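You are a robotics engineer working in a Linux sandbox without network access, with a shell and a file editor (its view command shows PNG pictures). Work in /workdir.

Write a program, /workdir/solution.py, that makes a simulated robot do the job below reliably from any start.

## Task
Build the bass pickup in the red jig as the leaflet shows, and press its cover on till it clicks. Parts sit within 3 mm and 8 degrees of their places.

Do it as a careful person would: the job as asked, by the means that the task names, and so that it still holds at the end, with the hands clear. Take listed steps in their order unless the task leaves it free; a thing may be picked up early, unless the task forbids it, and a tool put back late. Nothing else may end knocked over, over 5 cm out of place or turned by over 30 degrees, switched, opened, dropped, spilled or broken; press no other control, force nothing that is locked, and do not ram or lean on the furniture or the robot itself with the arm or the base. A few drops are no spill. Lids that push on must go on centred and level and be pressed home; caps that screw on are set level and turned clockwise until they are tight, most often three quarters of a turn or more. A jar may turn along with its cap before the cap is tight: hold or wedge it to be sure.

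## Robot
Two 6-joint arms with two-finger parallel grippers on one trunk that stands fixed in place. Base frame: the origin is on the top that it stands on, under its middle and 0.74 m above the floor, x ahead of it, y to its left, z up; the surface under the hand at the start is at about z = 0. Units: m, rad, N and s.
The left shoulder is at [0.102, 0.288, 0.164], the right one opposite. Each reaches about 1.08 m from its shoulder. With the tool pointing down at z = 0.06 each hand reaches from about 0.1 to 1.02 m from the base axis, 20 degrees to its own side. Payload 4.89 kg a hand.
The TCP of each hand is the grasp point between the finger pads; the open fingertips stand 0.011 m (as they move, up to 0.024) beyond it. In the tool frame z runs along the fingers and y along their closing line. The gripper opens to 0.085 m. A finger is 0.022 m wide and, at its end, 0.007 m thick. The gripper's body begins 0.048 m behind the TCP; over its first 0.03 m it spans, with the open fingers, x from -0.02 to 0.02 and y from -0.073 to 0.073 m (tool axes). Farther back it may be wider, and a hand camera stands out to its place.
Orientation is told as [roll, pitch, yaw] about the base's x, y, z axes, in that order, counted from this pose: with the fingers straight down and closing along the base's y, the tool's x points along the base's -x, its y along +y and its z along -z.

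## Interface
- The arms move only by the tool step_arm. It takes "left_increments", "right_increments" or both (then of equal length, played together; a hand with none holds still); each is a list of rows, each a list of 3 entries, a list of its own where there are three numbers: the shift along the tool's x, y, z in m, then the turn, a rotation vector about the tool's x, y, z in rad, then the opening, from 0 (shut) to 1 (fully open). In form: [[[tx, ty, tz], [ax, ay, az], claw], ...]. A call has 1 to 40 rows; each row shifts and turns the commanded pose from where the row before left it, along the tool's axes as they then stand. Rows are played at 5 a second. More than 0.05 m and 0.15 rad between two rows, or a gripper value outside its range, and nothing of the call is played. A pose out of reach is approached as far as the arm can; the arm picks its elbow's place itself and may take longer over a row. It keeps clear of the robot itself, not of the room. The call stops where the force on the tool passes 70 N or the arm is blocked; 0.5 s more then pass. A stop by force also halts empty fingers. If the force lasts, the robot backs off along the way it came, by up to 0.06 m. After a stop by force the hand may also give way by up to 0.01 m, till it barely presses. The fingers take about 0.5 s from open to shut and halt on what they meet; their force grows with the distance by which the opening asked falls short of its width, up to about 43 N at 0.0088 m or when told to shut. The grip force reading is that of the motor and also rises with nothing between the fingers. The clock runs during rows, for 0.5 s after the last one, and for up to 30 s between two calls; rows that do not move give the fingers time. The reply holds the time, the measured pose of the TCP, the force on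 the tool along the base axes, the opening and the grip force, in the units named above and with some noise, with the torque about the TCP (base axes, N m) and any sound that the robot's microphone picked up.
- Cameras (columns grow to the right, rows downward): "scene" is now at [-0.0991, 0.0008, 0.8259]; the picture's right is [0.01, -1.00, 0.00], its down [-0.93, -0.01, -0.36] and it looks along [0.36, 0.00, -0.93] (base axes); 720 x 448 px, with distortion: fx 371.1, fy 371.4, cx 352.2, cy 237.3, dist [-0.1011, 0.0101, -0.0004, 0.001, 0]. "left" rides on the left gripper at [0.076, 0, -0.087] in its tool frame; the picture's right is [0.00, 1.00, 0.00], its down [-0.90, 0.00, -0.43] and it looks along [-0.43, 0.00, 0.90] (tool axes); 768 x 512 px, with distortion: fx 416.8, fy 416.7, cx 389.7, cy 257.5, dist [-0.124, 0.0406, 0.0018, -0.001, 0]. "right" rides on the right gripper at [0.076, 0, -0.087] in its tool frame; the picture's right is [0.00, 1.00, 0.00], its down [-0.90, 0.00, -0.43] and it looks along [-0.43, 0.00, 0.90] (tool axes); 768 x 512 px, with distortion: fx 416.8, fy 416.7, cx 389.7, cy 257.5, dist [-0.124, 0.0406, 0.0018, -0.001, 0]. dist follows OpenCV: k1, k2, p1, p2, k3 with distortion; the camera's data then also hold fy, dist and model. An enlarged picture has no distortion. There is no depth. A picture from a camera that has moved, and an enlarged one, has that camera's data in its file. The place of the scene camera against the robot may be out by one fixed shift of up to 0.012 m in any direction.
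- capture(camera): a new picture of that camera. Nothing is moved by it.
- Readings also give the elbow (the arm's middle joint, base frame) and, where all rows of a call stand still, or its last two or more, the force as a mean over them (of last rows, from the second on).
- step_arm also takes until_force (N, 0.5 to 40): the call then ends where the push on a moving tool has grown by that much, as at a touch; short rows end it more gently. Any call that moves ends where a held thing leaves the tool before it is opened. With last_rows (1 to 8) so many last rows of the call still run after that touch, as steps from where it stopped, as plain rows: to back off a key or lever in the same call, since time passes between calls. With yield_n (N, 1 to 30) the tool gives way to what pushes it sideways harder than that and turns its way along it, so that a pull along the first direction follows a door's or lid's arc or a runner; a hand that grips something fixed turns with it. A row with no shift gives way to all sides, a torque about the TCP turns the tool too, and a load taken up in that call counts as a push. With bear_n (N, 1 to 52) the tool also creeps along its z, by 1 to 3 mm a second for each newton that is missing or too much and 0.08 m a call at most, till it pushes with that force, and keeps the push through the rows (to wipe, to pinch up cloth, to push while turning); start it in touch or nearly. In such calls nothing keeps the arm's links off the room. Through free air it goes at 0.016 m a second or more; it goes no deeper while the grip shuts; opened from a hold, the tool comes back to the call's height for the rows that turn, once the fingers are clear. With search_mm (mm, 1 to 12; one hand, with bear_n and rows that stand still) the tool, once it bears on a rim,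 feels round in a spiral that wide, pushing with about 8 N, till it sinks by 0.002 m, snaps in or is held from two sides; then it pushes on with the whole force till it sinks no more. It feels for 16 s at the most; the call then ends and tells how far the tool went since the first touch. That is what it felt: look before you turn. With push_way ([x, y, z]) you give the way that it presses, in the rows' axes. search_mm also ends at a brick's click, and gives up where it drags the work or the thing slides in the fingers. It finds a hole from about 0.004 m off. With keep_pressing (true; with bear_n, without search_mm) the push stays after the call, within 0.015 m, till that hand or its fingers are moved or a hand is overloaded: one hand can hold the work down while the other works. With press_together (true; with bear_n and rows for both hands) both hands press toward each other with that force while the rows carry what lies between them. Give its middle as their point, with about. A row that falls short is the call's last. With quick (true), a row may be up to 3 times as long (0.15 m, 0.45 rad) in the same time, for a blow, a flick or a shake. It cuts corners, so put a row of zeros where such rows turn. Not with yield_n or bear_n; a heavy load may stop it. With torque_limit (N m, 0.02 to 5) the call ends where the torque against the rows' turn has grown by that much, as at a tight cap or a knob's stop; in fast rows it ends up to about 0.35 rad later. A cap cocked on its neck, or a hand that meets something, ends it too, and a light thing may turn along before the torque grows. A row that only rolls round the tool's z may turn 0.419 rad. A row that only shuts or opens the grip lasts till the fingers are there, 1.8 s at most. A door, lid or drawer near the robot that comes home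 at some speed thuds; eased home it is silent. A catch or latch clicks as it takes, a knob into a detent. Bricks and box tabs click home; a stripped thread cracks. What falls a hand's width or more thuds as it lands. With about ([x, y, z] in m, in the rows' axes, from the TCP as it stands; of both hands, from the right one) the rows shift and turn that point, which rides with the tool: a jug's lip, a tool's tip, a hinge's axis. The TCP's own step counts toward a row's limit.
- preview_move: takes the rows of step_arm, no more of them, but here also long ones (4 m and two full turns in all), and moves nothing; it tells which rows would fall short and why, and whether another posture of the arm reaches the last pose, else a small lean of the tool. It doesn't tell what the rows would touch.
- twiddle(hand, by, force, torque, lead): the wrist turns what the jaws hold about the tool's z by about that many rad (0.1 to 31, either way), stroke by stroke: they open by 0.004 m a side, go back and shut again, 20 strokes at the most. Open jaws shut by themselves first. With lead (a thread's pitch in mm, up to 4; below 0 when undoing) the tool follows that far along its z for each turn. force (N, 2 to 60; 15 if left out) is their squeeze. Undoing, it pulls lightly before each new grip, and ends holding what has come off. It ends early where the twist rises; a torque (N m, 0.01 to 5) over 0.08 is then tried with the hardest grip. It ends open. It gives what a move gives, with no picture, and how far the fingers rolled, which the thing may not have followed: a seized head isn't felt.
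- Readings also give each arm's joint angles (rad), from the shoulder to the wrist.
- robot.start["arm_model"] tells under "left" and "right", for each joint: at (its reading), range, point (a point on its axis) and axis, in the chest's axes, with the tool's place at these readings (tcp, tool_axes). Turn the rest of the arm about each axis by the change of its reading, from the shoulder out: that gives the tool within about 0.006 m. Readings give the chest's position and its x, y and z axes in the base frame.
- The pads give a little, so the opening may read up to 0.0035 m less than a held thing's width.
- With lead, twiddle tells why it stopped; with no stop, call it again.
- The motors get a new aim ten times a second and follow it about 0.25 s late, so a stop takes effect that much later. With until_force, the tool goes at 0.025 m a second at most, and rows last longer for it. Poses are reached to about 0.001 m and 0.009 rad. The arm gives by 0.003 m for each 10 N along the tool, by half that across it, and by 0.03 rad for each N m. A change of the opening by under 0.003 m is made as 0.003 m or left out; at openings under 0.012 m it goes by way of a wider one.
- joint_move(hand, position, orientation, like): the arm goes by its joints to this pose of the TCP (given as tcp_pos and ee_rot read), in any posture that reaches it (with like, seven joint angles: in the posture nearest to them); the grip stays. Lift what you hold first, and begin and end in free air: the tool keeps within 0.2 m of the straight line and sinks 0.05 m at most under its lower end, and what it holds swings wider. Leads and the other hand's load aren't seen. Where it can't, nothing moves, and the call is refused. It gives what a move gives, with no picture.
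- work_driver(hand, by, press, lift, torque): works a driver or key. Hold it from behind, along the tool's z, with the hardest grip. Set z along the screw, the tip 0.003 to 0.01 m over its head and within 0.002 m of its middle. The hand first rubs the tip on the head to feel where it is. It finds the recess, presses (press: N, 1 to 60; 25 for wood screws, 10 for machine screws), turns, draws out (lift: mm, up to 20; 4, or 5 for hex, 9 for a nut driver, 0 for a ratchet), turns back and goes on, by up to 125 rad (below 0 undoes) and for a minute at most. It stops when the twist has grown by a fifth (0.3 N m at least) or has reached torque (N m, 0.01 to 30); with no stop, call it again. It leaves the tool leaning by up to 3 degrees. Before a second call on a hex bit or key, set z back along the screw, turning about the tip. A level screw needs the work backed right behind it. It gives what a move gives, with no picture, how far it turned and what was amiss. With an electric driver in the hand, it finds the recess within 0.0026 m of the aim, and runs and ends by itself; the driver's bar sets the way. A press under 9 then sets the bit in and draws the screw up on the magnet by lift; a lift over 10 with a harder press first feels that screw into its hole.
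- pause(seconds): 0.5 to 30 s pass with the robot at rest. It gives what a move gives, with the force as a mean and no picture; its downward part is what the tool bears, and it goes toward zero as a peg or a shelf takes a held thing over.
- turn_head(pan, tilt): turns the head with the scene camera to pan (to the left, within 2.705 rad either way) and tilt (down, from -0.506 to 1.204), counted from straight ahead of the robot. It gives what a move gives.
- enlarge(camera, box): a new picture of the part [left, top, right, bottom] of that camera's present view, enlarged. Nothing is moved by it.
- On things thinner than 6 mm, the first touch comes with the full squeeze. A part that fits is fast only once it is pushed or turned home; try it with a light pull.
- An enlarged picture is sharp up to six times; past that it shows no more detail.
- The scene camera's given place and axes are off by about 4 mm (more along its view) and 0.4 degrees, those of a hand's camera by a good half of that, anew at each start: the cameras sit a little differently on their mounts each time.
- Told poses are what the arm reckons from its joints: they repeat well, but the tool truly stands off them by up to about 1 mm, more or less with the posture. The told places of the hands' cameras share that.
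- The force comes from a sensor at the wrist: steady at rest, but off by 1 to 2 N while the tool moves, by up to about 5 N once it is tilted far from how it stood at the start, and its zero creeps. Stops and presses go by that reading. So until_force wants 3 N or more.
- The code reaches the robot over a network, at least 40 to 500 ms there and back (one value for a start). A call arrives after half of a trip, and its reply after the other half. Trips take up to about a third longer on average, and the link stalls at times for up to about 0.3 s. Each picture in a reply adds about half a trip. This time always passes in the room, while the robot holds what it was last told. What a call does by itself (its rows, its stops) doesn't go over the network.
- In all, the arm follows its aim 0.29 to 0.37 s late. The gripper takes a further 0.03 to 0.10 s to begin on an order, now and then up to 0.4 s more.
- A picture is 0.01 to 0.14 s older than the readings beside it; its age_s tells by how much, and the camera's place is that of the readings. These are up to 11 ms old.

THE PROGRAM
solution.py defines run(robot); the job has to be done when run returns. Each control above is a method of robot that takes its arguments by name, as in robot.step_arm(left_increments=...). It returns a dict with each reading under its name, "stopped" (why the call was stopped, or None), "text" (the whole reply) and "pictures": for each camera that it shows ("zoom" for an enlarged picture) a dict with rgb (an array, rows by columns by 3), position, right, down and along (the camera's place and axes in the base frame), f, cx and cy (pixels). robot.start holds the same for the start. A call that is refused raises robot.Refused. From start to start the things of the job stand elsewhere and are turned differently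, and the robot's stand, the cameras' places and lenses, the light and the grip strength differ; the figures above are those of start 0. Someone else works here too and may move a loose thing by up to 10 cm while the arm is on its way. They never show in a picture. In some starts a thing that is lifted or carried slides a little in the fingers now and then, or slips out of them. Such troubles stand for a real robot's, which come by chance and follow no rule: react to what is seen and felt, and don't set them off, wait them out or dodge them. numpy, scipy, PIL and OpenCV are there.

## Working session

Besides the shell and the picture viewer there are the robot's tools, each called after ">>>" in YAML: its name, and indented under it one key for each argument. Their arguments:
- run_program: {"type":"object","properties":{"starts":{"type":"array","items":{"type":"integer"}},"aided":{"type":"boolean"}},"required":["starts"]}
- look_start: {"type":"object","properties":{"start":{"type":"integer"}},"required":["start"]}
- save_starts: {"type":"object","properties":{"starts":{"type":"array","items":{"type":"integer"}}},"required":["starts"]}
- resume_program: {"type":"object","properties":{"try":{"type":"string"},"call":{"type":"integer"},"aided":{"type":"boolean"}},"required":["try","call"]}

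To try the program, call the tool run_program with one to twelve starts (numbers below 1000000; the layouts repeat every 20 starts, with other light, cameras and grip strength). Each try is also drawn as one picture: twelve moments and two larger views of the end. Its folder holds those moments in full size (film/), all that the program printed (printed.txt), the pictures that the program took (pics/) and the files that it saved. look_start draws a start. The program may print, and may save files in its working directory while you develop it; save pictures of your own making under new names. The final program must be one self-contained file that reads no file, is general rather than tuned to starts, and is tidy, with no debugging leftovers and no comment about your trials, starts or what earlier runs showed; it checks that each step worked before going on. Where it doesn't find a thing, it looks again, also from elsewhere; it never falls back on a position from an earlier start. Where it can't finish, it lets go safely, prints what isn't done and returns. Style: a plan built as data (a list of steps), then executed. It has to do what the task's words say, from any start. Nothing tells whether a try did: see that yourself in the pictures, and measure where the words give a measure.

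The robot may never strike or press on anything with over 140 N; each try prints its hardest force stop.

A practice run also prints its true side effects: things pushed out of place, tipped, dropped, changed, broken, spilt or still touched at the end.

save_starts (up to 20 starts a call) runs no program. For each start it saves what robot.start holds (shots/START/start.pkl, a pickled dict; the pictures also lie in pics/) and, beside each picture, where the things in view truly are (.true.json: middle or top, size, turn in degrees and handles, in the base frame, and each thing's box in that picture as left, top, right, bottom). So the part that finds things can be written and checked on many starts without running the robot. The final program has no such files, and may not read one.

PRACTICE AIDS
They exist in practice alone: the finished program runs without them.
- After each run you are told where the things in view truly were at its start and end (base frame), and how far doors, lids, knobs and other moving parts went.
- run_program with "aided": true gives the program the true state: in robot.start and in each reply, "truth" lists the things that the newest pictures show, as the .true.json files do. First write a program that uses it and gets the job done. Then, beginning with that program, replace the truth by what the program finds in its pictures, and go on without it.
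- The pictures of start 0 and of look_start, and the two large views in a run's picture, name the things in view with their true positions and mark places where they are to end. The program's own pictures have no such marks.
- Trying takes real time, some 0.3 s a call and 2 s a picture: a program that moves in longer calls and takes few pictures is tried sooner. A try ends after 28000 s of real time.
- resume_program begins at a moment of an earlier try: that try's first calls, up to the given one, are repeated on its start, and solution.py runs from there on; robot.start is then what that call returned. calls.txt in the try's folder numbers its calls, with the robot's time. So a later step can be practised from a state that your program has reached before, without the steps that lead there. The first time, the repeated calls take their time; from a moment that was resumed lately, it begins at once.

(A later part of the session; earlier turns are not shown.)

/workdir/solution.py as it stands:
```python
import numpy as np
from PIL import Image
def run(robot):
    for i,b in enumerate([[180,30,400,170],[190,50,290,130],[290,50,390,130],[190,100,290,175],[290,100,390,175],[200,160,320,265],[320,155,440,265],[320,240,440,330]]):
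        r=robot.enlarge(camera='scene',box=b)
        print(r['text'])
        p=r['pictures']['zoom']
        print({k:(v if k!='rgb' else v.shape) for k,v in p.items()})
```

```bash
cd /workdir; ls -R runs/003_start0; cat runs/003_start0/calls.txt
```

```text
runs/003_start0:
calls.txt
film
film.png
pics
printed.txt
solution.py

runs/003_start0/film:
00_0s.png
01_0s.png
02_0s.png
03_0s.png
04_0s.png
05_0s.png
06_1s.png
07_1s.png
08_1s.png
09_1s.png
10_1s.png
11_1s.png

runs/003_start0/pics:
000_left.json
000_left.png
000_right.json
000_right.png
000_scene.json
000_scene.png
001_zoom.json
001_zoom.png
002_zoom.json
002_zoom.png
003_zoom.json
003_zoom.png
004_zoom.json
004_zoom.png
005_zoom.json
005_zoom.png
006_zoom.json
006_zoom.png
007_zoom.json
007_zoom.png
008_zoom.json
008_zoom.png
1 0.1 s enlarge
2 0.2 s enlarge
3 0.3 s enlarge
4 0.4 s enlarge
5 0.5 s enlarge
6 0.6 s enlarge
7 0.7 s enlarge
8 0.8 s enlarge
```

View /workdir/runs/003_start0/pics/001_zoom.png

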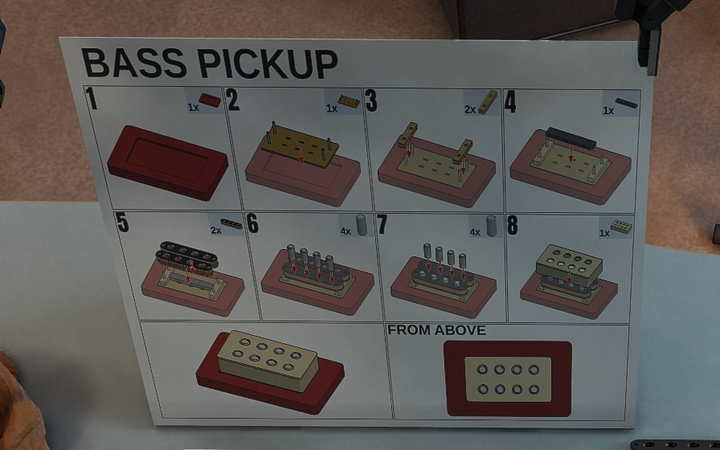

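View /workdir/runs/003_start0/pics/002_zoom.png

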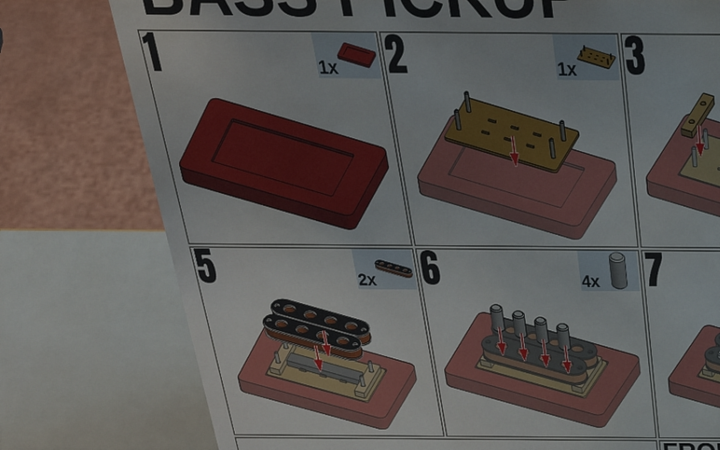

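View /workdir/runs/003_start0/pics/003_zoom.png

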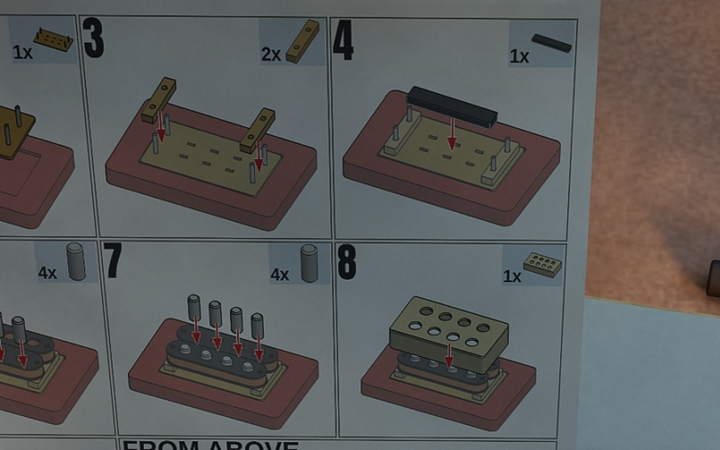

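View /workdir/runs/003_start0/pics/004_zoom.png

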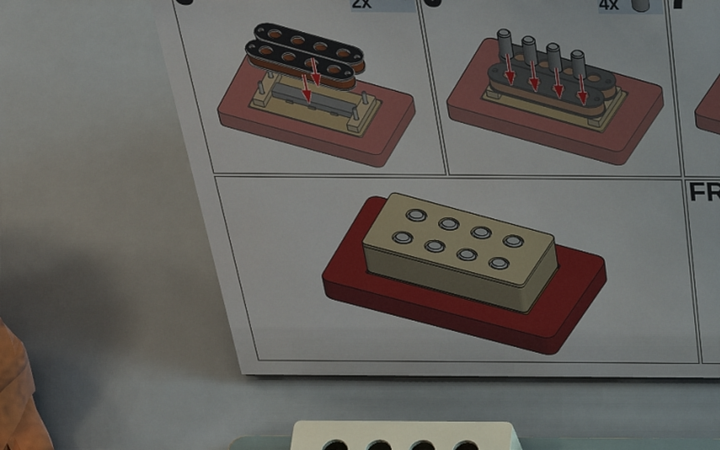

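View /workdir/runs/003_start0/pics/005_zoom.png

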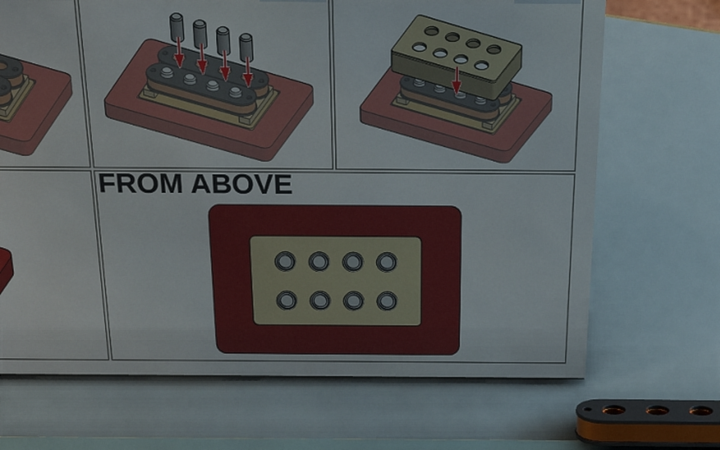

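View /workdir/runs/003_start0/pics/006_zoom.png

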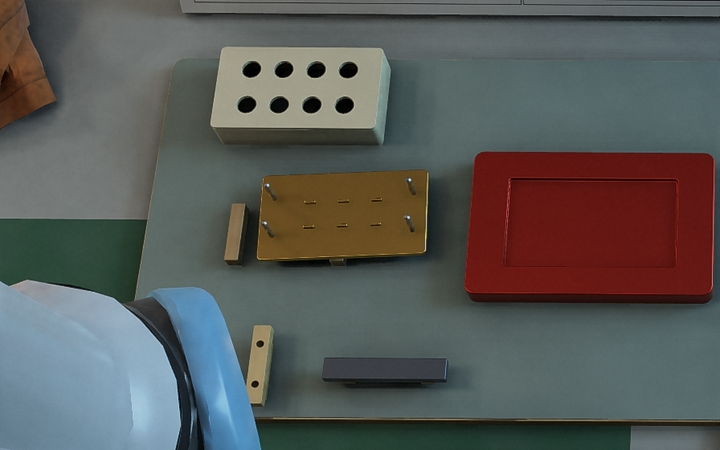

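View /workdir/runs/003_start0/pics/007_zoom.png

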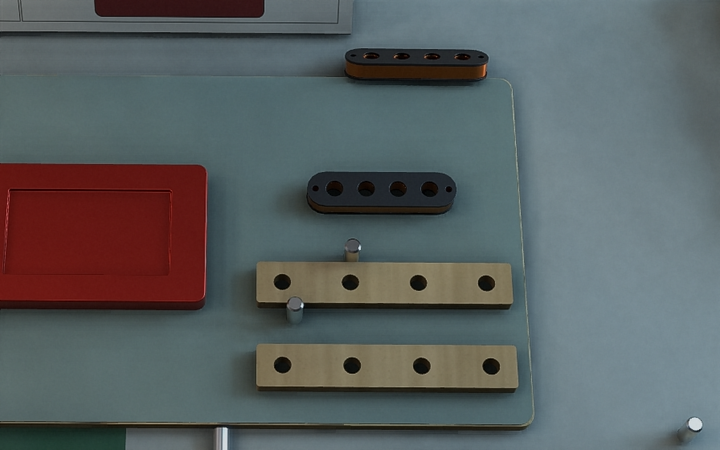

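View /workdir/runs/003_start0/pics/008_zoom.png

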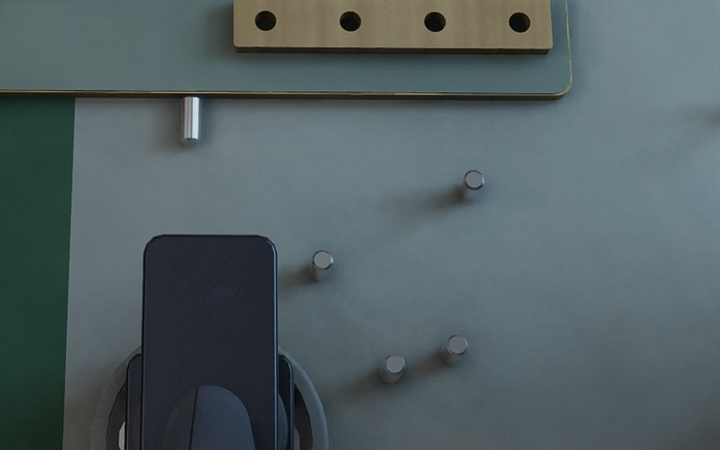

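View /workdir/runs/003_start0/film.png

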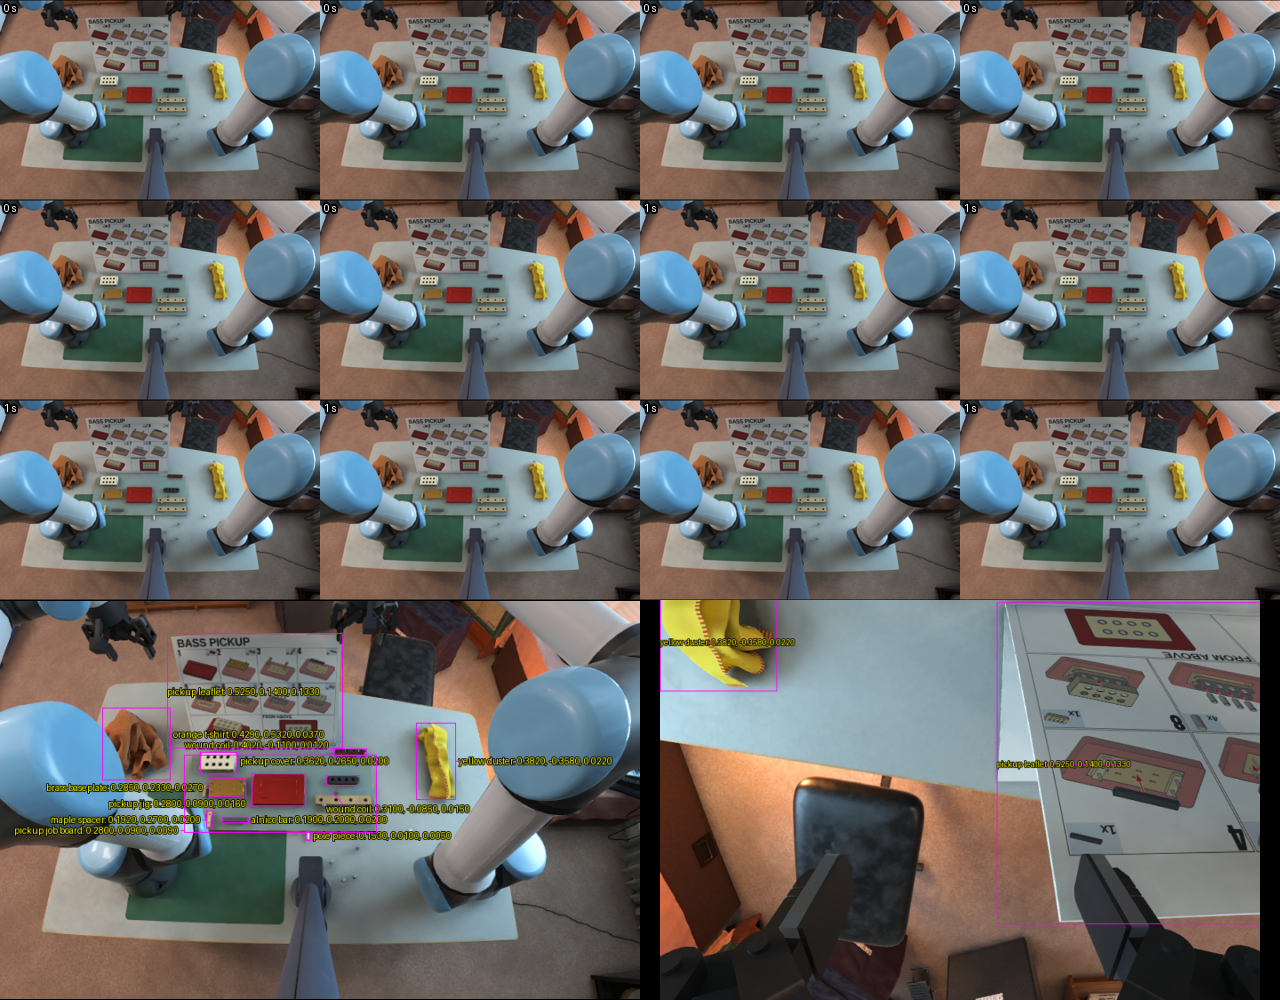

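```bash
cd /workdir; mkdir -p dev; cat > dev/lib0.py <<'E'
import numpy as np, time
from scipy.spatial.transform import Rotation as Rot
R0=np.diag([-1.,1.,-1.])
def rot(rpy): return Rot.from_euler('xyz',rpy).as_matrix()@R0
def rpy(R): return Rot.from_matrix(R@R0).as_euler('xyz')
class H:
    def __init__(s,robot):
        s.r=robot; s.last=robot.start; s.grip={'left':1.,'right':1.}
    def pose(s,h):
        return np.array(s.last[h+'_tcp_pos']),rot(s.last[h+'_ee_rot'])
    def rows(s,h,way,g=None,step=0.04,turn=0.13):
        p,R=s.pose(h); out=[]
        g=s.grip[h] if g is None else g
        s.grip[h]=g
        for q,Q in way:
            q=np.array(q,float)
            rv=Rot.from_matrix(R.T@Q).as_rotvec()
            n=int(max(1,np.ceil(np.linalg.norm(q-p)/step),np.ceil(np.linalg.norm(rv)/turn)))
            d=(q-p)/n; dR=Rot.from_rotvec(rv/n).as_matrix()
            for i in range(n):
                out.append([(R.T@d).tolist(),(rv/n).tolist(),g]); R=R@dR
            p=q;R=Q
        return out
    def go(s,h,way,g=None,still=1,step=0.04,**kw):
        rows=s.rows(h,way,g,step)
        rows+=[[[0,0,0],[0,0,0],s.grip[h]]]*still
        for i in range(0,len(rows),40):
            t=time.time()
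            s.last=s.r.step_arm(**{h+'_increments':rows[i:i+40]},**kw)
        p,R=s.pose(h)
        print(h,'->',np.round(way[-1][0],4),np.round(rpy(way[-1][1]),3),'got',p,s.last[h+'_ee_rot'],s.last['stopped'],'t',s.last['time_s'],'F',s.last[h+'_wrist_force'],'gap',s.last[h+'_finger_gap'],'J',s.last[h+'_joint angles'],list(s.last['pictures']))
        return s.last
E
cat dev/lib0.py > solution.py; cat >> solution.py <<'E'
def run(robot):
    h=H(robot)
    print([m for m in dir(robot) if not m.startswith('_')])
    r=h.go('right',[([0.35,-0.3,0.3],rot([0,0,0]))])
    print(r['text']); print(r.keys())
    r=h.go('left',[([0.30,0.40,0.3],rot([0,0,0])),([0.29,0.233,0.10],rot([0,0,0]))])
    r=robot.capture(camera='left'); print(r['text'],r.keys())
    r=robot.enlarge(camera='left',box=[240,120,540,320]); print(r['text'],r.keys())
    r=h.go('left',[([0.22,0.26,0.07],rot([0,0,0]))])
    robot.capture(camera='left')
    r=h.go('left',[([0.29,0.09,0.08],rot([0,0,0]))])
    robot.capture(camera='left')
    r=h.go('left',[([0.32,-0.085,0.07],rot([0,0,0]))])
    robot.capture(camera='left')
    r=h.go('left',[([0.30,0.10,0.2],rot([0,0,0])),([0.25,0.10,0.15],rot([0,0.8,0]))])
    robot.capture(camera='left')
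    r=h.go('right',[([0.25,-0.15,0.2],rot([0,0,0])),([0.25,-0.15,0.15],rot([0,0.0,2.6]))])
    robot.capture(camera='right')
    robot.capture(camera='scene')
    r=robot.preview_move(right_increments=[[[0.1,0.1,0],[0,0,0],1]]); print(r)
E
```

```text
(no output)
```

>>> run_program:
  starts: [0]

```text
start 0: the program ran to its end; ended at 22 s after 16 calls; force stops 0; side effects: none; picture: runs/004_start0/film.png
truly, at the start (base frame, m): brass baseplate middle [0.285, 0.233, 0.027], turned -87.0 degrees; maple spacer middle [0.192, 0.27, 0.02], turned -90.0 degrees; alnico bar middle [0.19, 0.2, 0.02], turned -90.0 degrees; wound coil middle [0.402, -0.11, 0.012], turned 89.0 degrees; wound coil middle [0.31, -0.085, 0.015], turned -90.0 degrees; pole piece middle [0.153, 0.01, 0.005], turned 89.0 degrees; pickup cover middle [0.362, 0.265, 0.02], turned -90.0 degrees; orange t-shirt middle [0.429, 0.532, 0.037], its own corners (two of the hem, then the upper outer ends) [[0.438, 0.616, 0.002], [0.455, 0.524, 0.002], [0.328, 0.515, 0.001], [0.503, 0.59, 0.001]], the middle of its top edge [0.366, 0.437, 0.002], 17% lying open; pickup leaflet middle [0.525, 0.14, 0.133], turned -90.0 degrees; yellow duster middle [0.382, -0.358, 0.022], its own corners [[0.504, -0.339, 0.021], [0.442, -0.365, 0.0], [0.274, -0.343, 0.002], [0.249, -0.364, 0.025]], 20% lying open; pickup jig middle [0.28, 0.09, 0.016], turned -90.0 degrees; pickup job board middle [0.28, 0.09, 0.009], turned -90.0 degrees
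truly, at the end (base frame, m): brass baseplate middle [0.285, 0.233, 0.027], turned -87.0 degrees; maple spacer middle [0.192, 0.315, 0.02], turned -90.0 degrees; maple spacer middle [0.192, 0.27, 0.02], turned -90.0 degrees; alnico bar middle [0.19, 0.2, 0.02], turned -90.0 degrees; wound coil middle [0.402, -0.11, 0.012], turned 89.0 degrees; wound coil middle [0.31, -0.085, 0.015], turned -90.0 degrees; pole piece middle [0.083, -0.05, 0.011], turned -96.0 degrees; pole piece middle [0.268, -0.066, 0.02], turned -127.0 degrees; pole piece middle [0.045, -0.109, 0.011], turned 96.0 degrees; pole piece middle [0.12, -0.12, 0.011], turned -19.0 degrees; pole piece middle [0.153, 0.01, 0.005], turned 89.0 degrees; pole piece middle [0.231, -0.032, 0.02], turned 38.0 degrees; pole piece middle [0.037, -0.081, 0.011], turned -132.0 degrees; pole piece middle [0.163, -0.258, 0.011], turned 66.0 degrees; pickup cover middle [0.362, 0.265, 0.02], turned -90.0 degrees; pickup jig middle [0.28, 0.09, 0.016], turned -90.0 degrees
]
left_finger_gap: 0.0852
left_grasp_force: 0.0
left_joint angles: [-0.305, -0.183, 0.0, 1.873, 1.688, 1.571, -0.307]
left_elbow: [-0.0119, 0.39, 0.582]
right_tcp_pos: [0.3499, -0.2995, 0.2994]
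right_ee_rot: [0.002, -0.002, -0.002]
right_wrist_force: [1.1, 0.7, 0.2]
right_moment: [-0.1, 0.13, 0.0]
right_finger_gap: 0.0852
right_grasp_force: 0.0
right_joint angles: [-0.049, -0.513, 0.0, 2.065, 1.553, 1.569, -0.047]
right_elbow: [-0.1479, -0.4028, 0.5341]
right joints allow a turn about the tool's z of: [2.967, -2.967]
chest position: [0.0001, -0.0002, 0.164]
chest axes: [[1.0, -0.0001, 0.0], [0.0001, 1.0, 0.0], [0.0, 0.0, 1.0]]
head pan, tilt: [0.012, 1.197]
dict_keys(['stopped', 'text', 'time_s', 'left_tcp_pos', 'left_ee_rot', 'left_wrist_force', 'left_moment', 'left_finger_gap', 'left_grasp_force', 'left_joint angles', 'left_elbow', 'right_tcp_pos', 'right_ee_rot', 'right_wrist_force', 'right_moment', 'right_finger_gap', 'right_grasp_force', 'right_joint angles', 'right_elbow', "right joints allow a turn about the tool's z of", 'chest position', 'chest axes', 'head pan, tilt', 'pictures'])
left -> [0.29  0.233 0.1  ] [0. 0. 0.] got [0.2893 0.2326 0.0998] [0.0, 0.002, -0.002] None t 5.7 F [0.4, 0.4, 0.7] gap 0.0852 J [0.216, -0.396, 0.0, 2.545, 2.147, 1.571, 0.215] []
taken dict_keys(['stopped', 'text', 'taken', 'pictures'])
2.48 times; it has an f, cx and cy of its own dict_keys(['stopped', 'text', '2.48 times; it has an f, cx and cy of its own', 'pictures'])
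left -> [0.22 0.26 0.07] [0. 0. 0.] got [0.223 0.259 0.07 ] [0.0, 0.0, -0.002] None t 7.5 F [0.6, 0.3, 0.8] gap 0.0852 J [0.154, -0.649, 0.0, 2.726, 2.077, 1.571, 0.154] []
left -> [0.29 0.09 0.08] [0. 0. 0.] got [0.2908 0.0899 0.0802] [0.002, -0.005, 0.007] None t 9.5 F [-0.5, 0.4, 0.6] gap 0.0852 J [0.625, -0.017, 0.0, 2.339, 2.323, 1.576, 0.632] []
left -> [ 0.32  -0.085  0.07 ] [0. 0. 0.] got [ 0.3194 -0.0848  0.0707] [0.002, 0.001, -0.002] None t 11.6 F [-0.2, 0.4, 0.7] gap 0.0852 J [0.857, 0.36, 0.0, 1.901, 2.257, 1.571, 0.857] []
left -> [0.25 0.1  0.15] [0.  0.8 0. ] got [0.2502 0.1    0.1501] [-0.012, 0.801, -0.007] None t 15.2 F [1.3, 1.0, 2.6] gap 0.0852 J [0.438, 0.127, 0.0, 1.976, 1.353, 1.255, 0.311] []
right -> [ 0.25 -0.15  0.15] [0.  0.  2.6] got [ 0.2492 -0.1508  0.1498] [0.002, -0.002, 2.601] None t 21.5 F [0.3, 0.5, 1.2] gap 0.0852 J [0.538, -0.368, 0.0, 2.384, 2.012, 1.571, -2.063] []
{'stopped': None, 'text': 'every row is in reach', 'every row is in reach': '', 'pictures': {}}
```

```bash
cd /workdir; head -5 runs/004_start0/printed.txt; ls runs/004_start0/pics; cat runs/004_start0/calls.txt
```

```text
['Refused', 'start']
right -> [ 0.35 -0.3   0.3 ] [0. 0. 0.] got [ 0.3499 -0.2995  0.2994] [0.002, -0.002, -0.002] None t 2.4 F [1.1, 0.7, 0.2] gap 0.0852 J [-0.049, -0.513, 0.0, 2.065, 1.553, 1.569, -0.047] []
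time_s: 2.4
left_tcp_pos: [0.4928, 0.4159, 0.2936]
left_ee_rot: [0.0, 0.002, -0.002]
000_left.json
000_left.png
000_right.json
000_right.png
000_scene.json
000_scene.png
004_left.json
004_left.png
005_zoom.json
005_zoom.png
007_left.json
007_left.png
009_left.json
009_left.png
012_left.json
012_left.png
014_left.json
014_left.png
017_right.json
017_right.png
018_scene.json
018_scene.png
1 2.4 s step_arm
2 5.7 s step_arm
3 5.8 s capture
4 5.9 s enlarge
5 7.5 s step_arm
6 7.5 s capture
7 9.5 s step_arm
8 9.6 s capture
9 11.6 s step_arm
10 11.6 s capture
11 15.2 s step_arm
12 15.3 s capture
13 21.5 s step_arm
14 21.6 s capture
15 21.6 s capture
16 21.8 s preview_move
```

View /workdir/runs/004_start0/pics/004_left.png

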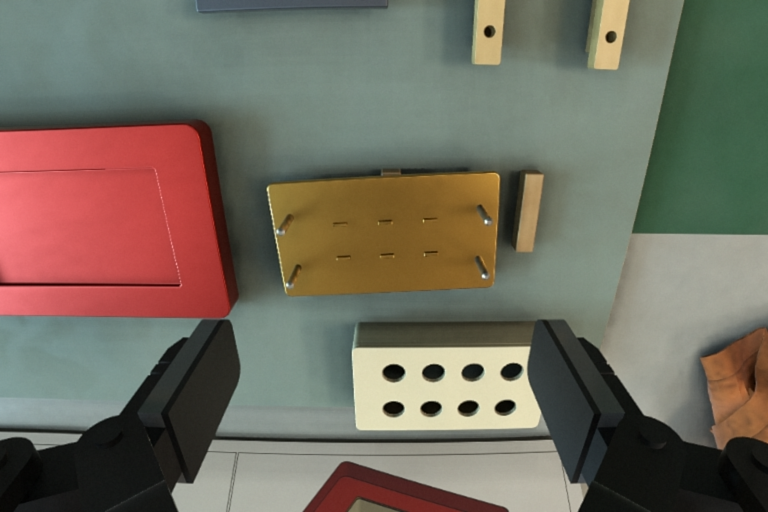

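View /workdir/runs/004_start0/pics/005_zoom.png

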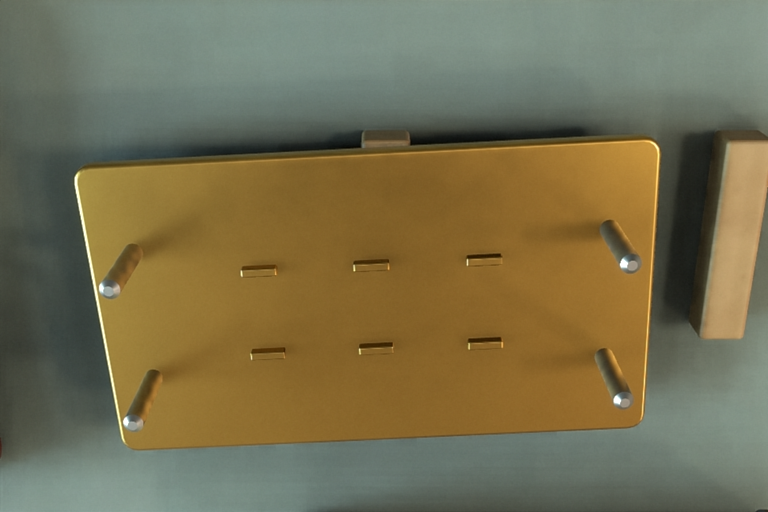

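View /workdir/runs/004_start0/pics/007_left.png

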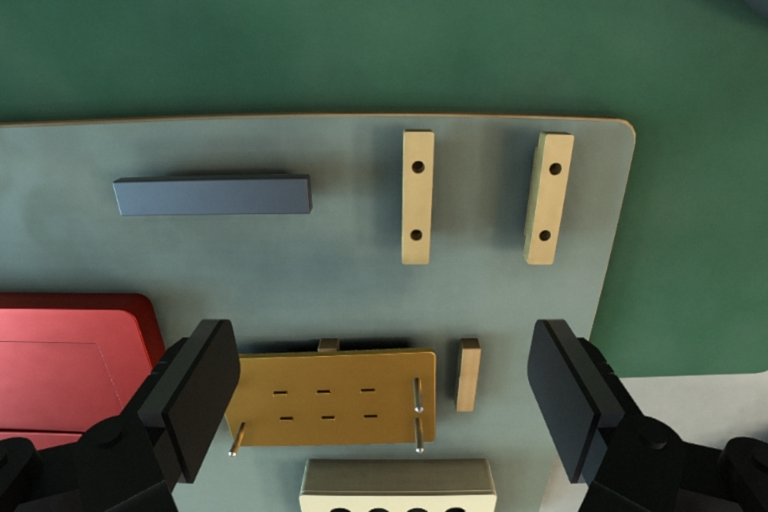

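View /workdir/runs/004_start0/pics/009_left.png

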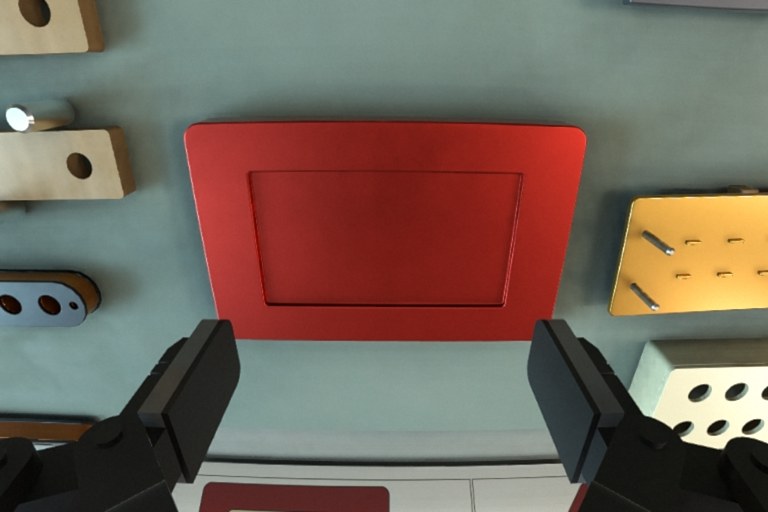

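View /workdir/runs/004_start0/pics/012_left.png

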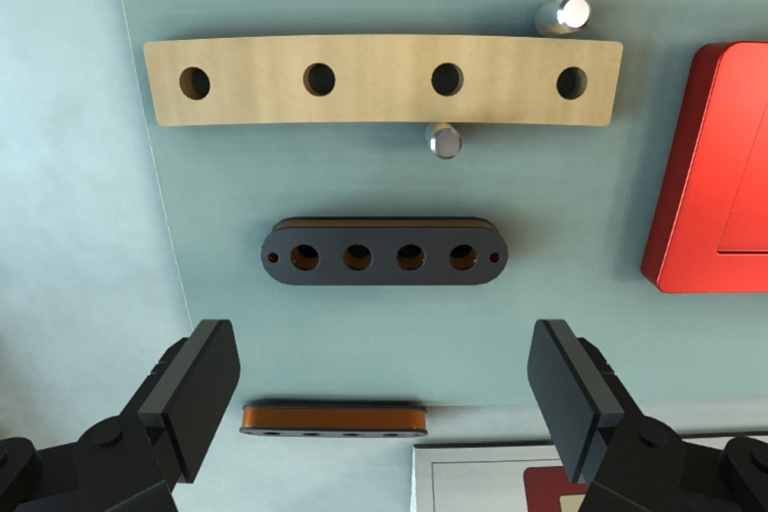

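View /workdir/runs/004_start0/pics/014_left.png

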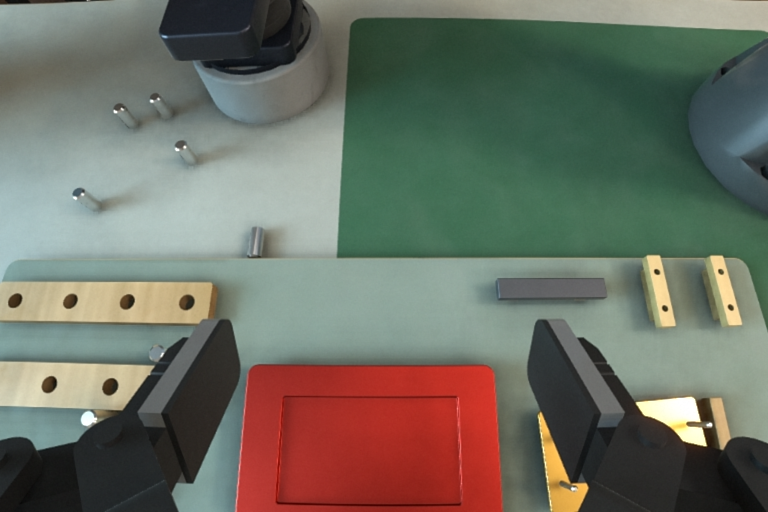

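View /workdir/runs/004_start0/pics/017_right.png

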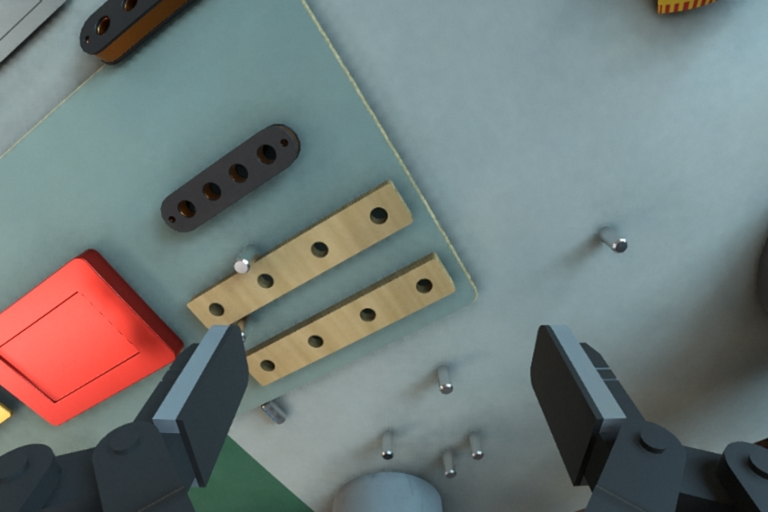

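View /workdir/runs/004_start0/pics/018_scene.png

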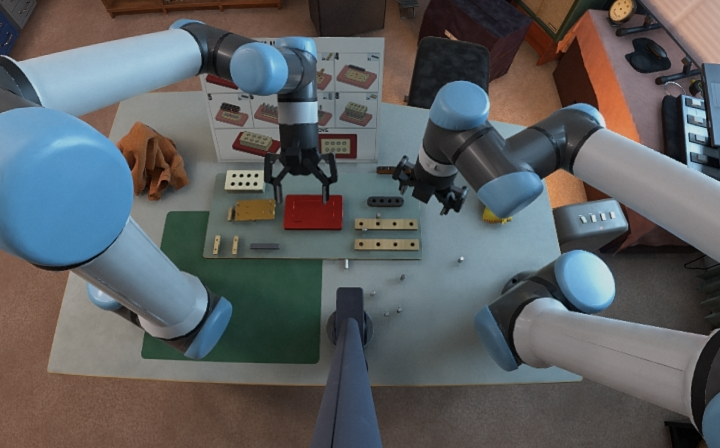

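```bash
cd /workdir; cat dev/lib0.py > solution.py; cat >> solution.py <<'E'
import json, cv2
def proj(p,X):
    R=np.array([p['right'],p['down'],p['along']]); c=(np.atleast_2d(X)-p['position'])@R.T
    x=c[:,0]/c[:,2]; y=c[:,1]/c[:,2]
    if 'dist' in p:
        k1,k2,p1,p2,k3=p['dist']; r2=x*x+y*y; g=1+k1*r2+k2*r2*r2
        x,y=x*g+2*p1*x*y+p2*(r2+2*x*x), y*g+p1*(r2+2*y*y)+2*p2*x*y
    return np.c_[p['f']*x+p['cx'],p.get('fy',p['f'])*y+p['cy']]
def run(robot):
    h=H(robot); T={}
    def note(r):
        tr=r.get('truth',[])
        if isinstance(tr,dict): tr=tr['things']
        for t in tr: T[(t['name'],tuple(t['centre']))]=t
    note(robot.start)
    print(robot.start['left_tcp_pos'],robot.start['right_tcp_pos'],robot.start['head pan, tilt'])
    for hand,s in (('left',1),('right',-1)):
        p,R=h.pose(hand)
        h.go(hand,[([p[0],p[1],0.36],R),([0.55,0.40*s,0.40],rot([0,0,0]))])
    robot.turn_head(pan=0.0,tilt=1.2)
    r=robot.capture(camera='scene'); note(r); sc=r['pictures']['scene']
    for x in (0.40,0.15):
        for y in (0.27,0.0,-0.27):
            u,v=proj(sc,[x,y,0.01])[0]
            r=robot.enlarge(camera='scene',box=[int(u-90),int(v-56),int(u+90),int(v+56)]); note(r)
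    h.go('right',[([0.30,-0.15,0.25],rot([0,0.1,0]))])
    r=robot.capture(camera='right'); note(r)
    json.dump(list(T.values()),open('truth.json','w'))
    print(sum(k[0]=='pole piece' for k in T),'poles')
E
```

```text
(no output)
```

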